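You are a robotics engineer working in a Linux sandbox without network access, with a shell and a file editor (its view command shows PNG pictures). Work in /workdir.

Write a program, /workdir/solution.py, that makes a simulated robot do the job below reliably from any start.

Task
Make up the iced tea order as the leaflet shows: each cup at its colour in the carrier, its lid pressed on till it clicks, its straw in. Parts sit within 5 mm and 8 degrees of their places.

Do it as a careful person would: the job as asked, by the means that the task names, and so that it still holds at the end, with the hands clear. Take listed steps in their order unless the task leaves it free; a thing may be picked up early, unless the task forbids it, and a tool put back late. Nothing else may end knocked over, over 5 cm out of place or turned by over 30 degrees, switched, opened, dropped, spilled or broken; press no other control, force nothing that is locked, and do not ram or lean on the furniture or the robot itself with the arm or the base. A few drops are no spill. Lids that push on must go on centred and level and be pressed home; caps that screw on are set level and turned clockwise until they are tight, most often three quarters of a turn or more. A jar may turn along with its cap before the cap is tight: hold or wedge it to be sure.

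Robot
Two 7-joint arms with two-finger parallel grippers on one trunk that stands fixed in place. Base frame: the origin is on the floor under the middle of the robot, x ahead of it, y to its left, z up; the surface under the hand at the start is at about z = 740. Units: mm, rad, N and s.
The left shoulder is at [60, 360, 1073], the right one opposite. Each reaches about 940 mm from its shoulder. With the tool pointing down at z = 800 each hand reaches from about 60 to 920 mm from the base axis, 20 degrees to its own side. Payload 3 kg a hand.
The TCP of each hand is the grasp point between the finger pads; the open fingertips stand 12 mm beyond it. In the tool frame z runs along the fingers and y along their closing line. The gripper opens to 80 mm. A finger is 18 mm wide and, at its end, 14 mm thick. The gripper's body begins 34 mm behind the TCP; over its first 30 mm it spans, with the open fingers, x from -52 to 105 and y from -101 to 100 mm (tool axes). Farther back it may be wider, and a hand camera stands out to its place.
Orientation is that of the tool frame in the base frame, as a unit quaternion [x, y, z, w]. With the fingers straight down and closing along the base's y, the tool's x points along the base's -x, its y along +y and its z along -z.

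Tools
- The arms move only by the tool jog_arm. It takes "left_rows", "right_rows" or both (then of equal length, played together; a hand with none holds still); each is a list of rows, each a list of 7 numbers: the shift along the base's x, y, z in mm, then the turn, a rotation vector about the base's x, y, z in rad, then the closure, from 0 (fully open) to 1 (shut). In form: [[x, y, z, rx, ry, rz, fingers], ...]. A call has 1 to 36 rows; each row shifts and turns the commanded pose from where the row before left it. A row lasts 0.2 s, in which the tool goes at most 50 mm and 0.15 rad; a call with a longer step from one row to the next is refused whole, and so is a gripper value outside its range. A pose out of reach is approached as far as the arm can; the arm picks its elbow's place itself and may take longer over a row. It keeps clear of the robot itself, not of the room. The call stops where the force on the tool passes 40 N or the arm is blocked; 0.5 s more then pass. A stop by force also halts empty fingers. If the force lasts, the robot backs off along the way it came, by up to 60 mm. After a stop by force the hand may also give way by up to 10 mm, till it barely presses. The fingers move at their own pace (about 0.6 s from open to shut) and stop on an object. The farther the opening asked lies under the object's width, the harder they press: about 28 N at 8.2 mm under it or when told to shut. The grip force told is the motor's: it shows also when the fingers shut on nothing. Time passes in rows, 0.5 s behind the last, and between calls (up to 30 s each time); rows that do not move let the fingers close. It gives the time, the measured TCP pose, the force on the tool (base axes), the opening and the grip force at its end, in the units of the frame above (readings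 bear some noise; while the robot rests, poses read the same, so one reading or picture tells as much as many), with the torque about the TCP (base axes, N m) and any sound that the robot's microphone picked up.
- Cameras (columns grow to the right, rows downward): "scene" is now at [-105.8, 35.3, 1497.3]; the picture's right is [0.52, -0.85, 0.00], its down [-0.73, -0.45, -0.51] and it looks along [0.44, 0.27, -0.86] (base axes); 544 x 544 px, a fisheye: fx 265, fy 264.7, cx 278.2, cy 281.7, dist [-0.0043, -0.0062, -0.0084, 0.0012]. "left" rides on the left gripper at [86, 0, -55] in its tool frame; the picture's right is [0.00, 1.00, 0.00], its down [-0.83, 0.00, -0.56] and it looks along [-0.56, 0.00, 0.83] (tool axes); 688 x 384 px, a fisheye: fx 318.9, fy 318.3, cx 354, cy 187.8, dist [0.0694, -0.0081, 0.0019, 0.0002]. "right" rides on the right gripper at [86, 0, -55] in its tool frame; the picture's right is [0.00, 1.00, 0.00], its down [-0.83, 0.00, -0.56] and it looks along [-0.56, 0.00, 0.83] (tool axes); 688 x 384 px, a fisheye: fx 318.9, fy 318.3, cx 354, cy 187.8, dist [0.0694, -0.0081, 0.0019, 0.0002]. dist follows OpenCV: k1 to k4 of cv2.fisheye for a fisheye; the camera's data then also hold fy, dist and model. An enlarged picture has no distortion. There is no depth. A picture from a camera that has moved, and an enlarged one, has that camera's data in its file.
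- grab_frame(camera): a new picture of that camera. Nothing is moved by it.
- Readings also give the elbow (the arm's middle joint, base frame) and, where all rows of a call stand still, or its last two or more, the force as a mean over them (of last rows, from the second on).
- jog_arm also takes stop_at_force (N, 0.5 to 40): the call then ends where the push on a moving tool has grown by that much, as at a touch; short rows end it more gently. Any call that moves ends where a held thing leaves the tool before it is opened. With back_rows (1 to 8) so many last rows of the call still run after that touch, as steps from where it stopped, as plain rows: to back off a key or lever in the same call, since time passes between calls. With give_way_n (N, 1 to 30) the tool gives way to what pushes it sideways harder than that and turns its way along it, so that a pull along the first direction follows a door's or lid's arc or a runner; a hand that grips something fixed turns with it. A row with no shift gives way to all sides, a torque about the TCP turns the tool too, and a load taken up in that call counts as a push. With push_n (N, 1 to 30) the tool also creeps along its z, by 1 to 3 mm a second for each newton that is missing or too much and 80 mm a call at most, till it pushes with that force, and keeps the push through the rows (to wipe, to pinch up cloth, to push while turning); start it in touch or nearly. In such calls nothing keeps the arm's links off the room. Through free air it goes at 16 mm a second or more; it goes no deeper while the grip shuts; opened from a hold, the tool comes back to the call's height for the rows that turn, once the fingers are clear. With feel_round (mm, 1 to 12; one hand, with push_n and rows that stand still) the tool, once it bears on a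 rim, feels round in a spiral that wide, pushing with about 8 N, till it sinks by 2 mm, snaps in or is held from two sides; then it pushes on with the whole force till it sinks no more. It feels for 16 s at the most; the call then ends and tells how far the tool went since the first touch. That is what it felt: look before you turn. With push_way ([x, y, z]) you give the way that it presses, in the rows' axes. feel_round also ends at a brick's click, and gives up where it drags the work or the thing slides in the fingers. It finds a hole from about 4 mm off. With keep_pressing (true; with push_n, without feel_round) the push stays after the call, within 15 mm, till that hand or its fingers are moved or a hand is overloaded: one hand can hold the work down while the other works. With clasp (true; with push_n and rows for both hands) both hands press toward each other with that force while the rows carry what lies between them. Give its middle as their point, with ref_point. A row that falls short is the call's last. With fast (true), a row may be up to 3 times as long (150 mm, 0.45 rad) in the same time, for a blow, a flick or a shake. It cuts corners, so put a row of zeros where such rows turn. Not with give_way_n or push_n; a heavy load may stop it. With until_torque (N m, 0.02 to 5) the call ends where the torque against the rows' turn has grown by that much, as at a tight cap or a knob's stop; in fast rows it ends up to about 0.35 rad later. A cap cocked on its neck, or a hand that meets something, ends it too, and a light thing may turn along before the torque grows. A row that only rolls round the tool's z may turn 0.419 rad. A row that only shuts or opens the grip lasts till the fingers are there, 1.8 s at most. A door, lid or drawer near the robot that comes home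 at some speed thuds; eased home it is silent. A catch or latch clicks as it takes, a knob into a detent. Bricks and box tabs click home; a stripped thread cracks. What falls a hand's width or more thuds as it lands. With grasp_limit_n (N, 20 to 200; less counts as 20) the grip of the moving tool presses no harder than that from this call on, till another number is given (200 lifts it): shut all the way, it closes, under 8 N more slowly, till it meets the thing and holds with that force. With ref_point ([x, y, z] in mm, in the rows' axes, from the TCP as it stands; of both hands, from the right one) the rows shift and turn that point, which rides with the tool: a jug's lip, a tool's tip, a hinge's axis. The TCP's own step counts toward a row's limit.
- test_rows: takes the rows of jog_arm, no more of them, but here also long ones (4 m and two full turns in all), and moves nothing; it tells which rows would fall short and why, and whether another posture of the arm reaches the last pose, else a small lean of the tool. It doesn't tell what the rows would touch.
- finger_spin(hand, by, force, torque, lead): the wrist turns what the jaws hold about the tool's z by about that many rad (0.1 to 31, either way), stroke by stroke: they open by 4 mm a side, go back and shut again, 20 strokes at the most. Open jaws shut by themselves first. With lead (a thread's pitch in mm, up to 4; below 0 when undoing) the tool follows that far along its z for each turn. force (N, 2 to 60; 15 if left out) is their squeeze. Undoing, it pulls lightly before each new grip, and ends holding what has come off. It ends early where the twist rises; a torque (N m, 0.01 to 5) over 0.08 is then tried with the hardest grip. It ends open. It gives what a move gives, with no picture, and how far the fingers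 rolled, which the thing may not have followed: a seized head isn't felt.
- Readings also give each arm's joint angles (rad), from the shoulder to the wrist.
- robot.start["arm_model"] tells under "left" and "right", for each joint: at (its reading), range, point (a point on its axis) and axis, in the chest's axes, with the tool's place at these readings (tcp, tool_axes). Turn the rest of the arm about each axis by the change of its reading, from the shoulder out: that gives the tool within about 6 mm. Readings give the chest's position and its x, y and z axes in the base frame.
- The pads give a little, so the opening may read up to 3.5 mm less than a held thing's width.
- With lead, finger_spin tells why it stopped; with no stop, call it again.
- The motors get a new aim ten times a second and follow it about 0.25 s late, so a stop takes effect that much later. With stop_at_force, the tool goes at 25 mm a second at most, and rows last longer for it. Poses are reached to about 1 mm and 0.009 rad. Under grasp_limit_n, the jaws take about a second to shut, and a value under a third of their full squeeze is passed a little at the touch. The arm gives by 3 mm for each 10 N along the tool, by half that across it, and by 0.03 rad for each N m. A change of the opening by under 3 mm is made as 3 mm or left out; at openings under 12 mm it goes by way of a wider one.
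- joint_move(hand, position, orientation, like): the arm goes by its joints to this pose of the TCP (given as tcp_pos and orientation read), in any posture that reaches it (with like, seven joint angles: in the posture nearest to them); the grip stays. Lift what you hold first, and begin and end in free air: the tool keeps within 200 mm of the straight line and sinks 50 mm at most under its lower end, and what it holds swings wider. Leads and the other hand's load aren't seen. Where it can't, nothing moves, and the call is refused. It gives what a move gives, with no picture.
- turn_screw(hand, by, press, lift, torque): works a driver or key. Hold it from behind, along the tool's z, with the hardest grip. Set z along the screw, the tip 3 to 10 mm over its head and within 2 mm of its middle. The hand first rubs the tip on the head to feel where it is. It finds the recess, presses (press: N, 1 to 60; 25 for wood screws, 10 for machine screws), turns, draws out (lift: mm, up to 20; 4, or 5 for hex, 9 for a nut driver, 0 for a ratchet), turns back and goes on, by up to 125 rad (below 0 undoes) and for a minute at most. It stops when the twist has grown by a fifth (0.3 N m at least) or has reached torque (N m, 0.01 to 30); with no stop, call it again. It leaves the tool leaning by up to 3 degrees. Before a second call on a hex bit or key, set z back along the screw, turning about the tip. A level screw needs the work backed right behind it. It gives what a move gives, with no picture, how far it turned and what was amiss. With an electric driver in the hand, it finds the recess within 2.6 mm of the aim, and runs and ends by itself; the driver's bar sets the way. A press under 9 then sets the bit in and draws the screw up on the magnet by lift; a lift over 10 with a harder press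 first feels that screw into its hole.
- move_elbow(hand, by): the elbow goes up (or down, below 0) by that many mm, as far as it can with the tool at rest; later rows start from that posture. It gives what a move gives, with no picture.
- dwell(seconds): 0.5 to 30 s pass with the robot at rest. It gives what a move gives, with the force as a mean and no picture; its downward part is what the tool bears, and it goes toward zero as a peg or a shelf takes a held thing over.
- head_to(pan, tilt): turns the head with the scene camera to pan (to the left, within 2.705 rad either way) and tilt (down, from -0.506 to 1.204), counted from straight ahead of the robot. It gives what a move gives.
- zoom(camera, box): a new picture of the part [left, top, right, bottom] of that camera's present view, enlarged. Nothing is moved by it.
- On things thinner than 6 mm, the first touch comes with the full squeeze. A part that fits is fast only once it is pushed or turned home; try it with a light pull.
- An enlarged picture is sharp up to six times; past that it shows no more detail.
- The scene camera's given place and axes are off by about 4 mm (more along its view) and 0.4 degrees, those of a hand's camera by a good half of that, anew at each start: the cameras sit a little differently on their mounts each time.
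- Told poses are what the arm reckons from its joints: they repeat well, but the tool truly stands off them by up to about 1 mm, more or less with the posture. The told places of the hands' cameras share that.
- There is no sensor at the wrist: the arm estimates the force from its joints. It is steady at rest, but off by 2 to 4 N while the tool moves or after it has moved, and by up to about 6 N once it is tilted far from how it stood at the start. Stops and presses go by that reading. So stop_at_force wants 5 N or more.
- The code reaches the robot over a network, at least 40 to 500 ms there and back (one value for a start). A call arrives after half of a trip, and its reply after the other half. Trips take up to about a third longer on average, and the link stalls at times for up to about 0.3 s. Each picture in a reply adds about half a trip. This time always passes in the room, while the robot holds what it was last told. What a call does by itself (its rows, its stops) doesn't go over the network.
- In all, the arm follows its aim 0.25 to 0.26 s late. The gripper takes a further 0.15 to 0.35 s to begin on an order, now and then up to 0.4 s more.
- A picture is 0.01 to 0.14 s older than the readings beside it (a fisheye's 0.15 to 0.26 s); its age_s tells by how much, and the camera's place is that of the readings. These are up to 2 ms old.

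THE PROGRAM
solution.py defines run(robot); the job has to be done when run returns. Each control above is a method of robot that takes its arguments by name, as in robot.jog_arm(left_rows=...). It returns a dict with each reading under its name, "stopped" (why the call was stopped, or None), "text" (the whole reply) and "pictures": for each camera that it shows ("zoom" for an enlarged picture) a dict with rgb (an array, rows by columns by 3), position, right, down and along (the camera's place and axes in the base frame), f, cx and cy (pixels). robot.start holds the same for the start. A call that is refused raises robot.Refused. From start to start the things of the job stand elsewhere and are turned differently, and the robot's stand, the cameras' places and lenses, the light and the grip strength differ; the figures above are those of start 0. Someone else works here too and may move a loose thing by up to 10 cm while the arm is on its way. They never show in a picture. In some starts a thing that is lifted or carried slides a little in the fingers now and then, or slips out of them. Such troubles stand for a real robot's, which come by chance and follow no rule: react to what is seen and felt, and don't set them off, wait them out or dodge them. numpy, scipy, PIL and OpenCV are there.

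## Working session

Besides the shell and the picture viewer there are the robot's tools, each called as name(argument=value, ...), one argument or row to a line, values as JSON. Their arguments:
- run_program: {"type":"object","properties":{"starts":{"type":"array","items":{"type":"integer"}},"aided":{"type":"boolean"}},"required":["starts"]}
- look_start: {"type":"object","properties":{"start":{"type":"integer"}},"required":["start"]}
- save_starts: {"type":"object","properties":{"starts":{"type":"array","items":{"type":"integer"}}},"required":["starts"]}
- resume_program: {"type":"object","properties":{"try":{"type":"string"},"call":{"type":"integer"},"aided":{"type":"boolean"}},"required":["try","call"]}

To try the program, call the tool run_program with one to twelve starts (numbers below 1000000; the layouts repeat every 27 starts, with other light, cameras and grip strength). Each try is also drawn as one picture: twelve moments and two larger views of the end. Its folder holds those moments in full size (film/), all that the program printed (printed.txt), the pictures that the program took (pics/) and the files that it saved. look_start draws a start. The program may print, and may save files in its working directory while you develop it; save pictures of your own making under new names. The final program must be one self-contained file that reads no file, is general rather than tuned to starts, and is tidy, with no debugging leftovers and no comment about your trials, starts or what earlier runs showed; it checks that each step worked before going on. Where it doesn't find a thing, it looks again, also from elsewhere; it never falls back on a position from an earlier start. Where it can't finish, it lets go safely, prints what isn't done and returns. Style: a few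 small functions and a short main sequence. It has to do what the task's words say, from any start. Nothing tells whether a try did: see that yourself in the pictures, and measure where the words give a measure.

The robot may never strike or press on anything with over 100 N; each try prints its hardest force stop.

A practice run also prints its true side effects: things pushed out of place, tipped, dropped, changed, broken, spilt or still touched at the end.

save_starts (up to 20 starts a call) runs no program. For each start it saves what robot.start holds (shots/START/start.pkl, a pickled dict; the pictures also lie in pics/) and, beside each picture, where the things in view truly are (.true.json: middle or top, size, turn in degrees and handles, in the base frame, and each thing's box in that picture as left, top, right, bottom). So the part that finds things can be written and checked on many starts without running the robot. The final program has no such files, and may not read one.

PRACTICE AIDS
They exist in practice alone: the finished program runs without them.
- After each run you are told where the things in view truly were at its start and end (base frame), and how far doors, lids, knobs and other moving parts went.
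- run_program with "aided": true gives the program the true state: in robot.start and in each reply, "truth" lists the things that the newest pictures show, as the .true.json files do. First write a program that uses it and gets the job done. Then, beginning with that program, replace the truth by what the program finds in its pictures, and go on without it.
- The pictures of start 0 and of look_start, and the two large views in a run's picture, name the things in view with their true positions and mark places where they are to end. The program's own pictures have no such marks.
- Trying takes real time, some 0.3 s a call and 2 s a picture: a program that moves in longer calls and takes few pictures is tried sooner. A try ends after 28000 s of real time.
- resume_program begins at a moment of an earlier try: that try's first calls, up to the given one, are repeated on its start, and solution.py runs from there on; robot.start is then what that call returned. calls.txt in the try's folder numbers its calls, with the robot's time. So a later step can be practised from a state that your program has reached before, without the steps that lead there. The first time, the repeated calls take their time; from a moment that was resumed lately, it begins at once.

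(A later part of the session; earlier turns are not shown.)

run_program(
  starts=[55,59,65,71,78,81,62,74],
  aided=true,
)

```text
start 55: the program ran to its end; ended at 755 s after 330 calls; force stops 0; side effects: tea lid mint is still touched; picture: runs/024_start55/film.png
truly, at the start (base frame, mm): pulp cup carrier middle [598.0, 38.0, 771.0], turned 136.0 degrees; yellow tea cup middle [792.0, 234.0, 800.0], turned -119.0 degrees; yellow straw middle [768.0, 71.0, 832.0], turned -89.0 degrees; green tea cup middle [700.0, 401.0, 800.0], turned -12.0 degrees; green straw middle [770.0, 21.0, 832.0], turned -89.0 degrees; red tea cup middle [662.0, 220.0, 800.0], turned -15.0 degrees; red straw middle [767.0, 121.0, 832.0], turned -89.0 degrees; yellow cup lid middle [722.0, -231.0, 760.0], turned 41.0 degrees; green cup lid middle [795.0, -117.0, 760.0], turned 0.0 degrees; red cup lid middle [611.0, -126.0, 760.0], turned 87.0 degrees; grey prep board middle [693.0, 69.0, 746.0], turned -89.0 degrees; wooden straw block middle [768.0, 71.0, 768.0], turned -89.0 degrees
truly, at the end (base frame, mm): pulp cup carrier middle [662.0, 297.0, 771.0], turned -89.0 degrees; yellow tea cup middle [660.0, 383.0, 804.0], turned -89.0 degrees; yellow straw middle [770.0, 71.0, 832.0], turned -89.0 degrees; green tea cup middle [662.0, 298.0, 804.0], turned -88.0 degrees; green straw middle [771.0, 21.0, 832.0], turned -89.0 degrees; red tea cup middle [665.0, 213.0, 804.0], turned -88.0 degrees; red straw middle [769.0, 121.0, 832.0], turned -89.0 degrees; yellow cup lid middle [611.0, -15.0, 760.0], turned -113.0 degrees; green cup lid middle [523.0, 78.0, 970.0], turned -177.0 degrees; red cup lid middle [708.0, 82.0, 760.0], turned -27.0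 degrees; grey prep board middle [693.0, 69.0, 746.0], turned -89.0 degrees; wooden straw block middle [770.0, 71.0, 768.0], turned -89.0 degrees; iced tea leaflet middle [953.0, 65.0, 873.0], turned -89.0 degrees
green cup: it slipped out of the fingers
yellow cup: it is not where it was
yellow cup: it slipped out of the fingers
red lid: it slipped out of the fingers
red lid: it is gone or lies the other way up
red lid: no hand could get at it
green lid: it slipped out of the fingers
green lid: it lies otherwise than it seemed
green lid: the fingers met something
yellow lid: it slipped out of the fingers
yellow lid: it lies otherwise than it seemed
red lid: it lies otherwise than it seemed
red lid: no hand could get at it
red lid: it lies otherwise than it seemed
green lid: it is not where it was
Traceback (most recent call last):
ValueError: not enough values to unpack (expected 2, got 0)

During handling of the above exception, another exception occurred:

Traceback (most recent call last):
  File "solution.py", line 1284, in run
    try: _run(Rec())
         ~~~~^^^^^^^
  File "solution.py", line 1193, in run
    bring(table, part)
    ~~~~~^^^^^^^^^^^^^
  File "solution.py", line 1168, in bring
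    let_go(table, arm)
    ~~~~~~^^^^^^^^^^^^
  File "solution.py", line 1105, in let_go
    travel(table, arm, raised(arm.origin, HOVER[arm.load.kind] + 40))
    ~~~~~~^^^^^^^^^^^^^^^^^^^^^^^^^^^^^^^^^^^^^^^^^^^^^^^^^^^^^^^^^^^
  File "solution.py", line 982, in travel
    tool = arm.load and inv(arm.load.pose) @ arm.pose
                        ~~~^^^^^^^^^^^^^^^
numpy.linalg.LinAlgError: 0-dimensional array given. Array must be at least two-dimensional

calls 330 cpu 145

start 59: the program ran to its end; ended at 1045 s after 483 calls; force stops 0; side effects: none; picture: runs/024_start59/film.png
truly, at the start (base frame, mm): pulp cup carrier middle [623.0, 47.0, 771.0], turned -111.0 degrees; yellow tea cup middle [808.0, 220.0, 800.0], turned 10.0 degrees; yellow straw middle [786.0, 46.0, 832.0], turned -90.0 degrees; green tea cup middle [742.0, 346.0, 800.0], turned -111.0 degrees; green straw middle [786.0, -4.0, 832.0], turned -90.0 degrees; red tea cup middle [621.0, 268.0, 800.0], turned 150.0 degrees; red straw middle [786.0, 96.0, 832.0], turned -90.0 degrees; yellow cup lid middle [712.0, -254.0, 760.0], turned -90.0 degrees; green cup lid middle [803.0, -117.0, 760.0], turned -154.0 degrees; red cup lid middle [656.0, -136.0, 760.0], turned -180.0 degrees; grey prep board middle [711.0, 46.0, 746.0], turned -90.0 degrees; wooden straw block middle [786.0, 46.0, 768.0], turned -90.0 degrees
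truly, at the end (base frame, mm): pulp cup carrier middle [656.0, 282.0, 771.0], turned -91.0 degrees; yellow tea cup middle [657.0, 367.0, 804.0], turned -91.0 degrees; yellow straw middle [657.0, 367.0, 835.0], turned -76.0 degrees; green tea cup middle [657.0, 283.0, 804.0], turned -91.0 degrees; green straw middle [657.0, 282.0, 835.0], turned -50.0 degrees; red tea cup middle [656.0, 197.0, 804.0], turned -90.0 degrees; red straw middle [656.0, 197.0, 835.0], turned 160.0 degrees; yellow cup lid middle [657.0, 367.0, 853.0], turned 89.0 degrees; green cup lid middle [657.0, 283.0, 853.0], turned -140.0 degrees; red cup lid middle [656.0, 197.0, 853.0], turned 153.0 degrees
red cup: it slipped out of the fingers
red cup: it lies otherwise than it seemed
red cup: it lies otherwise than it seemed
yellow cup: it slipped out of the fingers
yellow lid: it slipped out of the fingers
yellow lid: no hand could get at it
yellow lid: no hand could get at it
yellow lid: it lies otherwise than it seemed
red straw: it slipped out of the fingers
red straw: no hand could get at it
green straw: it slipped out of the fingers
The order is made up.
calls 483 cpu 233

start 65: the program ran to its end; ended at 995 s after 495 calls; force stops 0; side effects: none; picture: runs/024_start65/film.png
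truly, at the start (base frame, mm): pulp cup carrier middle [567.0, 187.0, 771.0], turned -143.0 degrees; yellow tea cup middle [786.0, 397.0, 800.0], turned 55.0 degrees; yellow straw middle [758.0, 213.0, 832.0], turned -89.0 degrees; green tea cup middle [726.0, 553.0, 800.0], turned 137.0 degrees; green straw middle [759.0, 163.0, 832.0], turned -89.0 degrees; red tea cup middle [660.0, 415.0, 800.0], turned 32.0 degrees; red straw middle [756.0, 263.0, 832.0], turned -89.0 degrees; yellow cup lid middle [707.0, -107.0, 760.0], turned -39.0 degrees; green cup lid middle [803.0, 75.0, 760.0], turned 105.0 degrees; red cup lid middle [646.0, 32.0, 760.0], turned -94.0 degrees; grey prep board middle [683.0, 211.0, 746.0], turned -89.0 degrees; wooden straw block middle [757.0, 213.0, 768.0], turned -89.0 degrees
truly, at the end (base frame, mm): pulp cup carrier middle [593.0, 445.0, 771.0], turned -90.0 degrees; yellow tea cup middle [593.0, 528.0, 804.0], turned -90.0 degrees; yellow straw middle [594.0, 527.0, 835.0], turned 0.0 degrees; green tea cup middle [764.0, 316.0, 777.0], turned -85.0 degrees; green straw middle [758.0, 163.0, 832.0], turned -89.0 degrees; red tea cup middle [594.0, 361.0, 804.0], turned -88.0 degrees; red straw middle [594.0, 361.0, 835.0], turned -47.0 degrees; yellow cup lid middle [593.0, 528.0, 853.0], turned 28.0 degrees; green cup lid middle [803.0, 75.0, 760.0], turned 105.0 degrees; red cup lid middle [594.0, 361.0, 853.0], turned -115.0 degrees
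red cup: it slipped out of the fingers
green cup: it slipped out of the fingers
green cup: it slipped out of the fingers
green cup: it slipped out of the fingers
yellow cup: it slipped out of the fingers
yellow cup: it slipped out of the fingers
yellow cup: it slipped out of the fingers
green cup: no hand could get at it
green cup: no hand could get at it
green cup: no hand could get at it
green cup: no hand could get at it
green cup: no hand could get at it
green cup: no hand could get at it
green cup: no hand could get at it
green cup: no hand could get at it
green cup: no hand could get at it
red lid: it slipped out of the fingers
red lid: it lies otherwise than it seemed
yellow lid: it slipped out of the fingers
yellow straw: it slipped out of the fingers
Not done: green cup, green lid, green straw
calls 495 cpu 182

start 71: the program ran to its end; ended at 855 s after 423 calls; force stops 0; side effects: none; picture: runs/024_start71/film.png
truly, at the start (base frame, mm): pulp cup carrier middle [630.0, 101.0, 771.0], turned -89.0 degrees; yellow tea cup middle [780.0, 230.0, 800.0], turned -116.0 degrees; yellow straw middle [760.0, 102.0, 832.0], turned -89.0 degrees; green tea cup middle [694.0, 442.0, 800.0], turned 42.0 degrees; green straw middle [761.0, 52.0, 832.0], turned -89.0 degrees; red tea cup middle [568.0, 313.0, 800.0], turned -18.0 degrees; red straw middle [760.0, 152.0, 832.0], turned -89.0 degrees; yellow cup lid middle [737.0, -145.0, 760.0], turned 12.0 degrees; green cup lid middle [755.0, -50.0, 760.0], turned 168.0 degrees; red cup lid middle [569.0, -97.0, 760.0], turned 31.0 degrees; grey prep board middle [685.0, 101.0, 746.0], turned -89.0 degrees; wooden straw block middle [760.0, 102.0, 768.0], turned -89.0 degrees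; iced tea leaflet middle [953.0, 76.0, 873.0], turned -86.0 degrees
truly, at the end (base frame, mm): pulp cup carrier middle [632.0, 105.0, 771.0], turned -89.0 degrees; yellow tea cup middle [631.0, 190.0, 804.0], turned -90.0 degrees; yellow straw middle [631.0, 190.0, 835.0], turned -60.0 degrees; green tea cup middle [631.0, 104.0, 804.0], turned -91.0 degrees; green straw middle [632.0, 103.0, 835.0], turned -88.0 degrees; red tea cup middle [633.0, 21.0, 804.0], turned -89.0 degrees; red straw middle [633.0, 20.0, 835.0], turned -89.0 degrees; yellow cup lid middle [631.0, 190.0, 853.0], turned -16.0 degrees; green cup lid middle [632.0, 104.0, 855.0], turned -171.0 degrees; red cup lid middle [633.0, 21.0, 853.0], turned 65.0 degrees
red cup: it slipped out of the fingers
green cup: it slipped out of the fingers
yellow cup: it slipped out of the fingers
green lid: it slipped out of the fingers
yellow lid: it slipped out of the fingers
yellow lid: it lies otherwise than it seemed
yellow straw: it slipped out of the fingers
The order is made up.
calls 423 cpu 135

start 78: the program ran to its end; ended at 861 s after 443 calls; force stops 0; side effects: none; picture: runs/024_start78/film.png
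truly, at the start (base frame, mm): pulp cup carrier middle [527.0, 10.0, 771.0], turned -18.0 degrees; yellow tea cup middle [707.0, 163.0, 800.0], turned -20.0 degrees; yellow straw middle [717.0, -5.0, 832.0], turned -92.0 degrees; green tea cup middle [694.0, 332.0, 800.0], turned 63.0 degrees; green straw middle [716.0, -55.0, 832.0], turned -92.0 degrees; red tea cup middle [602.0, 131.0, 800.0], turned -165.0 degrees; red straw middle [719.0, 45.0, 832.0], turned -92.0 degrees; yellow cup lid middle [664.0, -301.0, 760.0], turned 65.0 degrees; green cup lid middle [760.0, -140.0, 760.0], turned -102.0 degrees; red cup lid middle [577.0, -232.0, 760.0], turned -5.0 degrees; grey prep board middle [642.0, -3.0, 746.0], turned -92.0 degrees; wooden straw block middle [717.0, -5.0, 768.0], turned -92.0 degrees; cucumber round middle [789.0, -260.0, 1466.0], turned -86.0 degrees; cucumber round middle [789.0, -350.0, 1466.0], turned -89.0 degrees
truly, at the end (base frame, mm): pulp cup carrier middle [583.0, -236.0, 771.0], turned -92.0 degrees; yellow tea cup middle [586.0, -151.0, 804.0], turned -92.0 degrees; yellow straw middle [587.0, -151.0, 835.0], turned -36.0 degrees; green tea cup middle [584.0, -235.0, 804.0], turned -92.0 degrees; green straw middle [584.0, -235.0, 835.0], turned -142.0 degrees; red tea cup middle [580.0, -321.0, 804.0], turned -92.0 degrees; red straw middle [580.0, -321.0, 835.0], turned -78.0 degrees; yellow cup lid middle [586.0, -151.0, 853.0], turned -25.0 degrees; green cup lid middle [584.0, -235.0, 853.0], turned -62.0 degrees; red cup lid middle [580.0, -321.0, 853.0], turned -39.0 degrees
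red cup: it slipped out of the fingers
green cup: it slipped out of the fingers
yellow lid: it slipped out of the fingers
yellow lid: no hand could get at it
yellow lid: no hand could get at it
yellow lid: it lies otherwise than it seemed
green straw: it slipped out of the fingers
green straw: no hand could get at it
yellow straw: it slipped out of the fingers
yellow straw: it lies otherwise than it seemed
The order is made up.
calls 443 cpu 148

start 81: the program ran to its end; ended at 1803 s after 719 calls; force stops 0; side effects: none; picture: runs/024_start81/film.png
truly, at the start (base frame, mm): pulp cup carrier middle [599.0, 148.0, 770.0], turned -41.0 degrees; yellow tea cup middle [810.0, 340.0, 800.0], turned -90.0 degrees; yellow straw middle [815.0, 140.0, 832.0], turned -90.0 degrees; green tea cup middle [779.0, 591.0, 765.0], turned -23.0 degrees; green straw middle [815.0, 90.0, 832.0], turned -90.0 degrees; red tea cup middle [539.0, 365.0, 765.0], turned 92.0 degrees; red straw middle [815.0, 190.0, 832.0], turned -90.0 degrees; yellow cup lid middle [785.0, -166.0, 760.0], turned -96.0 degrees; green cup lid middle [857.0, -48.0, 760.0], turned 61.0 degrees; red cup lid middle [716.0, -36.0, 760.0], turned 87.0 degrees; grey prep board middle [740.0, 140.0, 746.0], turned -90.0 degrees; wooden straw block middle [815.0, 140.0, 768.0], turned -90.0 degrees
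truly, at the end (base frame, mm): pulp cup carrier middle [686.0, 373.0, 771.0], turned -90.0 degrees; yellow tea cup middle [686.0, 458.0, 804.0], turned -90.0 degrees; yellow straw middle [686.0, 458.0, 835.0], turned -61.0 degrees; green tea cup middle [687.0, 374.0, 804.0], turned -89.0 degrees; green straw middle [686.0, 374.0, 835.0], turned -119.0 degrees; red tea cup middle [161.0, 212.0, 25.0], turned 33.0 degrees; red straw middle [815.0, 190.0, 832.0], turned -90.0 degrees; yellow cup lid middle [686.0, 458.0, 853.0], turned -42.0 degrees; green cup lid middle [687.0, 374.0, 853.0], turned 116.0 degrees; red cup lid middle [716.0, -36.0, 760.0], turned 87.0 degrees
red cup: it slipped out of the fingers
green cup: it slipped out of the fingers
yellow cup: it slipped out of the fingers
green lid: it slipped out of the fingers
green lid: it lies otherwise than it seemed
green lid: no hand could get at it
yellow lid: it slipped out of the fingers
yellow lid: it lies otherwise than it seemed
green lid: it lies otherwise than it seemed
green straw: it slipped out of the fingers
yellow straw: it lies otherwise than it seemed
yellow straw: it slipped out of the fingers
Not done: red cup, red lid, red straw
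calls 719 cpu 623

start 62: the program ran to its end; ended at 604 s after 346 calls; force stops 0; side effects: none; picture: runs/024_start62/film.png
truly, at the start (base frame, mm): pulp cup carrier middle [641.0, 164.0, 771.0], turned -80.0 degrees; yellow tea cup middle [854.0, 316.0, 800.0], turned 35.0 degrees; yellow straw middle [815.0, 140.0, 832.0], turned -90.0 degrees; green tea cup middle [789.0, 482.0, 800.0], turned -144.0 degrees; green straw middle [815.0, 90.0, 832.0], turned -90.0 degrees; red tea cup middle [544.0, 370.0, 765.0], turned 89.0 degrees; red straw middle [815.0, 190.0, 832.0], turned -90.0 degrees; yellow cup lid middle [780.0, -142.0, 760.0], turned 12.0 degrees; green cup lid middle [811.0, -48.0, 760.0], turned -169.0 degrees; red cup lid middle [653.0, -95.0, 760.0], turned -13.0 degrees; grey prep board middle [740.0, 140.0, 746.0], turned -90.0 degrees; wooden straw block middle [815.0, 140.0, 768.0], turned -90.0 degrees
truly, at the end (base frame, mm): pulp cup carrier middle [681.0, 137.0, 771.0], turned -90.0 degrees; yellow tea cup middle [682.0, 220.0, 804.0], turned -91.0 degrees; yellow straw middle [682.0, 220.0, 835.0], turned -90.0 degrees; green tea cup middle [682.0, 137.0, 804.0], turned -91.0 degrees; green straw middle [681.0, 137.0, 835.0], turned -61.0 degrees; red tea cup middle [682.0, 53.0, 804.0], turned -89.0 degrees; red straw middle [682.0, 53.0, 835.0], turned -91.0 degrees; yellow cup lid middle [682.0, 220.0, 853.0], turned 33.0 degrees; green cup lid middle [682.0, 137.0, 853.0], turned -147.0 degrees; red cup lid middle [682.0, 53.0, 853.0], turned -16.0 degrees
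red cup: it slipped out of the fingers
green cup: it slipped out of the fingers
yellow cup: it slipped out of the fingers
The order is made up.
calls 346 cpu 115

start 74: the program ran to its end; ended at 1159 s after 674 calls; force stops 0; side effects: none; picture: runs/024_start74/film.png
truly, at the start (base frame, mm): pulp cup carrier middle [685.0, 206.0, 771.0], turned -94.0 degrees; yellow tea cup middle [798.0, 328.0, 800.0], turned -125.0 degrees; yellow straw middle [815.0, 198.0, 832.0], turned -94.0 degrees; green tea cup middle [765.0, 428.0, 800.0], turned -8.0 degrees; green straw middle [812.0, 148.0, 832.0], turned -94.0 degrees; red tea cup middle [547.0, 418.0, 765.0], turned -98.0 degrees; red straw middle [818.0, 248.0, 832.0], turned -94.0 degrees; yellow cup lid middle [742.0, -160.0, 760.0], turned 135.0 degrees; green cup lid middle [851.0, 41.0, 760.0], turned 67.0 degrees; red cup lid middle [673.0, 25.0, 760.0], turned 176.0 degrees; grey prep board middle [740.0, 203.0, 746.0], turned -94.0 degrees
truly, at the end (base frame, mm): pulp cup carrier middle [697.0, 221.0, 771.0], turned -98.0 degrees; yellow tea cup middle [710.0, 304.0, 804.0], turned -98.0 degrees; yellow straw middle [711.0, 304.0, 835.0], turned -87.0 degrees; green tea cup middle [698.0, 222.0, 804.0], turned -98.0 degrees; green straw middle [699.0, 222.0, 835.0], turned -72.0 degrees; red tea cup middle [687.0, 138.0, 804.0], turned -96.0 degrees; red straw middle [687.0, 139.0, 835.0], turned -87.0 degrees; yellow cup lid middle [710.0, 304.0, 853.0], turned 158.0 degrees; green cup lid middle [698.0, 222.0, 853.0], turned 62.0 degrees; red cup lid middle [687.0, 138.0, 853.0], turned -154.0 degrees
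red cup: it slipped out of the fingers
red cup: it slipped out of the fingers
red cup: it does not go into its place
green cup: it slipped out of the fingers
red cup: it does not go into its place
red cup: it does not go into its place
red cup: it does not go into its place
red cup: it does not go into its place
green lid: it slipped out of the fingers
yellow lid: it slipped out of the fingers
yellow straw: it slipped out of the fingers
The order is made up.
calls 674 cpu 224
```

```bash
cd /workdir && cat mk.sh && cat ed.py && wc -l src/*.py && cat src/6_job.py
```

```text
#!/bin/bash
cd /workdir; cat src/[1-6]*.py > solution.py
for f in "$@"; do cat $f >> solution.py; done
python3 -c "import ast;ast.parse(open('/workdir/solution.py').read())"; wc -l solution.py
import glob
def path(n): return glob.glob(f'/workdir/src/{n}_*.py')[0] if isinstance(n,int) else n
def sub(n,a,b):
    p=path(n); s=open(p).read(); assert s.count(a)==1,(p,s.count(a),a); open(p,'w').write(s.replace(a,b))
def span(n,a,z,b):
    p=path(n); s=open(p).read(); i=s.index(a); j=s.index(z,i+1) if z else len(s); open(p,'w').write(s[:i]+b+s[j:])
  161 src/1_parts.py
  270 src/2_vision.py
  144 src/3_arm.py
  224 src/4_table.py
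  179 src/5_plan.py
  217 src/6_job.py
 1195 total
# The job

def travel(table, arm, pose):
    tool = arm.load and inv(arm.load.pose) @ arm.pose
    stopped = arm.move(clear_route(table, arm, arm.pose, pose, arm.load, tool), 28 if arm.load else 40)
    if any(apart(arm.pose, pose) > (10, 4)):
        raise Trouble(f"the arm did not get there ({stopped or 'out of reach'})")


def last_look(table, arm, part):
    """Measures a part from right before it, and searches nearby if a loose one is not seen standing upright there."""
    anchor = table.carrier if part.kind == "straw" and not lies_flat(part.pose) else part if tilt_of(part.pose) > 1 else None
    views = table.inspect(arm, part, anchor) or table.inspect(arm, part)
    seen = table.measure(part, views)
    if part.colour and not part.placed and (not seen or abs(part.pose[2, 2]) < 0.999):
        least = max(merit(views, part.shape, part.pose)[0] + 0.05, 0.6)
        if (pose := table.find(part, views, part.middle() + lattice(*[np.arange(-45, 46, 5)] * 3), least)) is not None:
            part.pose, seen = pose, True
    if part.kind == "lid":
        part.pose = min(part.pose, part.flipped(part.pose), key=lambda pose: abs(table.gap(part, pose)) > 3.5)
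    elif part.kind == "straw" and lies_flat(part.pose):
        part.pose = table.settled(part, part.pose)
    return seen


def pick(table, part, way):
    """Takes the part and gives the arm that holds it."""
    arm, grip, _ = way
    if not table.giver:
        table.park(table.partner(arm))
    part.pose, arm.opening = grip.part, grip.opening
    travel(table, arm, backed(part.pose @ grip.tool))
    if not (table.measure(part, table.inspect(arm, part), HELD_OUT, 0.2) if table.giver else last_look(table, arm, part)):
        raise Lost("it is not where it was")
    target = part.pose @ grip.tool
    if any(apart(target, grip.part @ grip.tool) > (8, 6)):
        raise Trouble("it lies otherwise than it seemed")
    arm.settle(frame(0.5 * step_between(target, backed(target))[:3]) @ target)
    if arm.feel(target) > 3.5:
        raise Trouble("the fingers met something")
    arm.grip(0)
    if abs(arm.width - grip.width) > 4.5 and part.kind == "lid" and not part.placed:
        part.pose = part.flipped(part.pose)
        raise Trouble("it is gone or lies the other way up")
    if abs(arm.width - grip.width) > 4.5:
        raise Lost("the fingers did not close on it")
    arm.load, arm.origin = part, frame(table.giver.origin[:3, 3]) @ DOWN if table.giver else arm.pose
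    return arm


def hand_over(table, part, way):
    """Takes the part by its foot and holds it out to the other arm; gives that one once it has it by the top."""
    giver = pick(table, part, way)
    taker = table.partner(giver)
    travel(table, giver, table.board.pose @ way.seat.pose @ inv(part.pose) @ giver.pose)
    table.giver = giver
    try:
        slanted = list(grips(table, part, TOP_HOLDS))
        straight = [grip for grip in slanted if grip.tool[2, 2] < -0.98]
        if not (way := plan(table, part, [taker], straight) or plan(table, part, [taker], slanted)):
            raise Trouble("the other hand cannot take it over")
        pick(table, part, way)
        giver.load = None
        return taker
    finally:
        table.giver, empty = None, giver if taker.load else taker
        let_go(table, empty)
        table.park(empty)


def make_room(table, part):
    """Slides the carrier, or else the block, along its length away from a part that lies too close to it."""
    for thing, near, ends in ((table.carrier, 110, (-235, 235)), (table.block, 40, (-40, 40))):
        if thing not in table.known(part) or distances(thing.pose, thing.bounds, moved(part.pose, part.skin))[0] > near:
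            continue
        shifts = [(x - moved(inv(table.board.pose), thing.middle())[0]) * table.board.pose[:3, 0] for x in ends]
        for shift in sorted(shifts, key=lambda shift: -norm(thing.middle() + shift - part.middle())):
            if norm(shift) < 20:
                break
            if found := sliding_way(table, thing, part, shift):
                arm = pick(table, *found)
                arm.load, start = None, arm.pose
                arm.move([frame(shift) @ start], 5, stop_at_force=12)
                table.update(thing, frame(step_between(start, arm.pose)[:3] * (1, 1, 0)) @ thing.pose)
                return


def fetch(table, part):
    """Gets the part into a hand that can set it down the right way up, and gives that arm."""
    if way := plan(table, part, table.arms, list(grips(table, part, TOP_HOLDS))):
        return pick(table, part, way)
    for arm in sorted(table.arms, key=lambda arm: norm(arm.shoulder - part.middle())):
        if way := best_way(table, part, [arm], grips(table, part, FOOT_HOLDS), spun(part, offering(table, arm, part))):
            return hand_over(table, part, way)
    make_room(table, part)
    raise Lost("no hand could get at it")


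def aim(table, arm, part, seat):
    """Sees the held part and its seat in the same pictures; gives the tool's pose that would join them, or None."""
    views = table.inspect(arm, part, None if seat.base is table.board else seat.base)
    if not views:
        return None
    swings = [arm.pose @ turn("y", angle) @ inv(arm.pose) @ part.pose for angle in sorted(range(-60, 61, 2), key=abs)]
    if not table.measure(part, views):
        expected, part.pose = part.pose, max(swings, key=lambda pose: merit(views, part.shape, pose)[0])
        if not table.measure(part, views):
            part.pose = expected
    part.pose = with_label(views, part, part.pose)
    return seat.base.pose @ seat.pose @ inv(part.pose) @ arm.pose


def lower(arm, part, seat, target):
    """Lowers the held part into its seat, pressing a lid until it clicks; if it does not go home, lifts it again."""
    up, closing = seat.base.pose[:3, 2], seat.base.kind == "cup"
    arm.settle(frame((seat.entry + 12) * up) @ target)
    home = arm.feel(frame(-1.5 * up) @ target) < (6 if closing else 4.5) and (not closing or arm.press(-up))
    if not home:
        arm.move([frame(HOVER[part.kind] * up) @ target], 15)
    return home


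def let_go(table, arm):
    """Opens the fingers and draws them back; a part still held in the air is first set down where it was taken."""
    if arm.load:
        with suppress(Trouble):
            travel(table, arm, raised(arm.origin, HOVER[arm.load.kind] + 40))
    if arm.load:
        part, arm.load = arm.load, None
        arm.feel(raised(arm.pose, -table.gap(part, part.pose)))
    arm.grip(max(arm.width + 12, 28))
    arm.move([backed(arm.pose)], 18)


def deliver(table, arm, part):
    """Brings the held part to its seat, or after several failures to a spare one."""
    for attempt in range(8):
        tool = inv(part.pose) @ arm.pose
        if not (way := plan(table, part, [arm], [Grip(part.pose, tool, arm.width, 0)], attempt > 5)):
            break
        seat = way.seat
        travel(table, arm, waiting(part, seat, tool))
        target = aim(table, arm, part, seat)
        if target is not None and any(apart(target, seat.base.pose @ seat.pose @ tool) > (15, 8)):
            continue
        if target is not None and lower(arm, part, seat, target):
            return
        table.survey()
    raise Trouble("it does not go into its place")


def stands_well(table):
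    """Whether the carrier stands flat and whole on the board or the table, with its labels to the front."""
    pose, inset = inv(table.board.pose) @ table.carrier.pose, table.inset(moved(table.carrier.pose, table.carrier.skin))
    return (tilt_of(pose) < 2 and (inset.min() > -5 or inset.max() < 0) and abs(spin_of(pose)) < 10
            and abs(pose[0, 3]) < 250 and -250 < pose[1, 3] < -15)


def confirm(table, arm, part):
    """Looks at the place where a part belongs, and notes whether it sits there."""
    part.pose = part.base.pose @ part.seat
    if part.kind == "lid" and arm.heard_click:
        part.base.closed, part.shape = True, shape_of("lid on cup", part.colour)
    views = table.inspect(arm, part, part.base if part.kind == "straw" else table.carrier)
    seen = bool(views) and table.measure(part, views, *((THREADED, 0.63) if part.kind == "straw" else ()))
    if not seen and not part.base.closed:
        part.pose = None
        return
    part.pose = with_label(views, part, part.pose)
    error = inv(part.base.pose @ part.seat) @ part.pose
    sits = norm(levelled(error, part.height / 2)[:3, 3]) < 4 and tilt_of(error) < 7
    part.placed = part.base.closed if part.kind == "lid" else sits and (abs(spin_of(error)) < 5 or part.tries > 4)
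    if part.placed and part.kind != "straw":
        part.pose = part.base.pose @ part.seat @ frame(moved(error, (0, 0, part.height)) * (1, 1, 0))


def bring(table, part):
    """One try at putting a part in its place; the hands are empty afterwards."""
    part.tries += 1
    try:
        arm = fetch(table, part)
        if not (part.kind == "lid" and arm.heard_click):
            deliver(table, arm, part)
        arm.load = None
    except (Trouble, table.robot.Refused) as trouble:
        print(f"{part.name}: {trouble}")
        part.pose = None if isinstance(trouble, Lost) else part.pose
    for arm in table.arms:
        if arm.opening == 0 or arm.heard_click:
            let_go(table, arm)
            if part.base.placed and norm((part.base.pose @ part.seat - arm.pose)[:2, 3]) < 20:
                confirm(table, arm, part)
        arm.heard_click = False


def next_part(table):
    """Looks over the table and gives the part whose turn it is, or None."""
    table.survey()
    if table.carrier.pose is None:
        return None
    if stands_well(table):
        table.update(table.carrier, table.settled(table.carrier, table.carrier.pose))
    table.carrier.placed |= stands_well(table) or table.carrier.tries >= MAX_TRIES
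    for step in table.steps:
        ready = [part for part in step if not part.placed and part.pose is not None and part.tries < MAX_TRIES
                 and (part.base.placed or part is table.carrier)]
        if ready:
            return min(ready, key=lambda part: part.tries // 3)
    return None


def run(robot):
    table = Table(robot)
    while part := next_part(table):
        bring(table, part)
    missing = [part.name for part in table.parts if not part.placed]
    print("Not done: " + ", ".join(missing) if missing else "The order is made up.")
```

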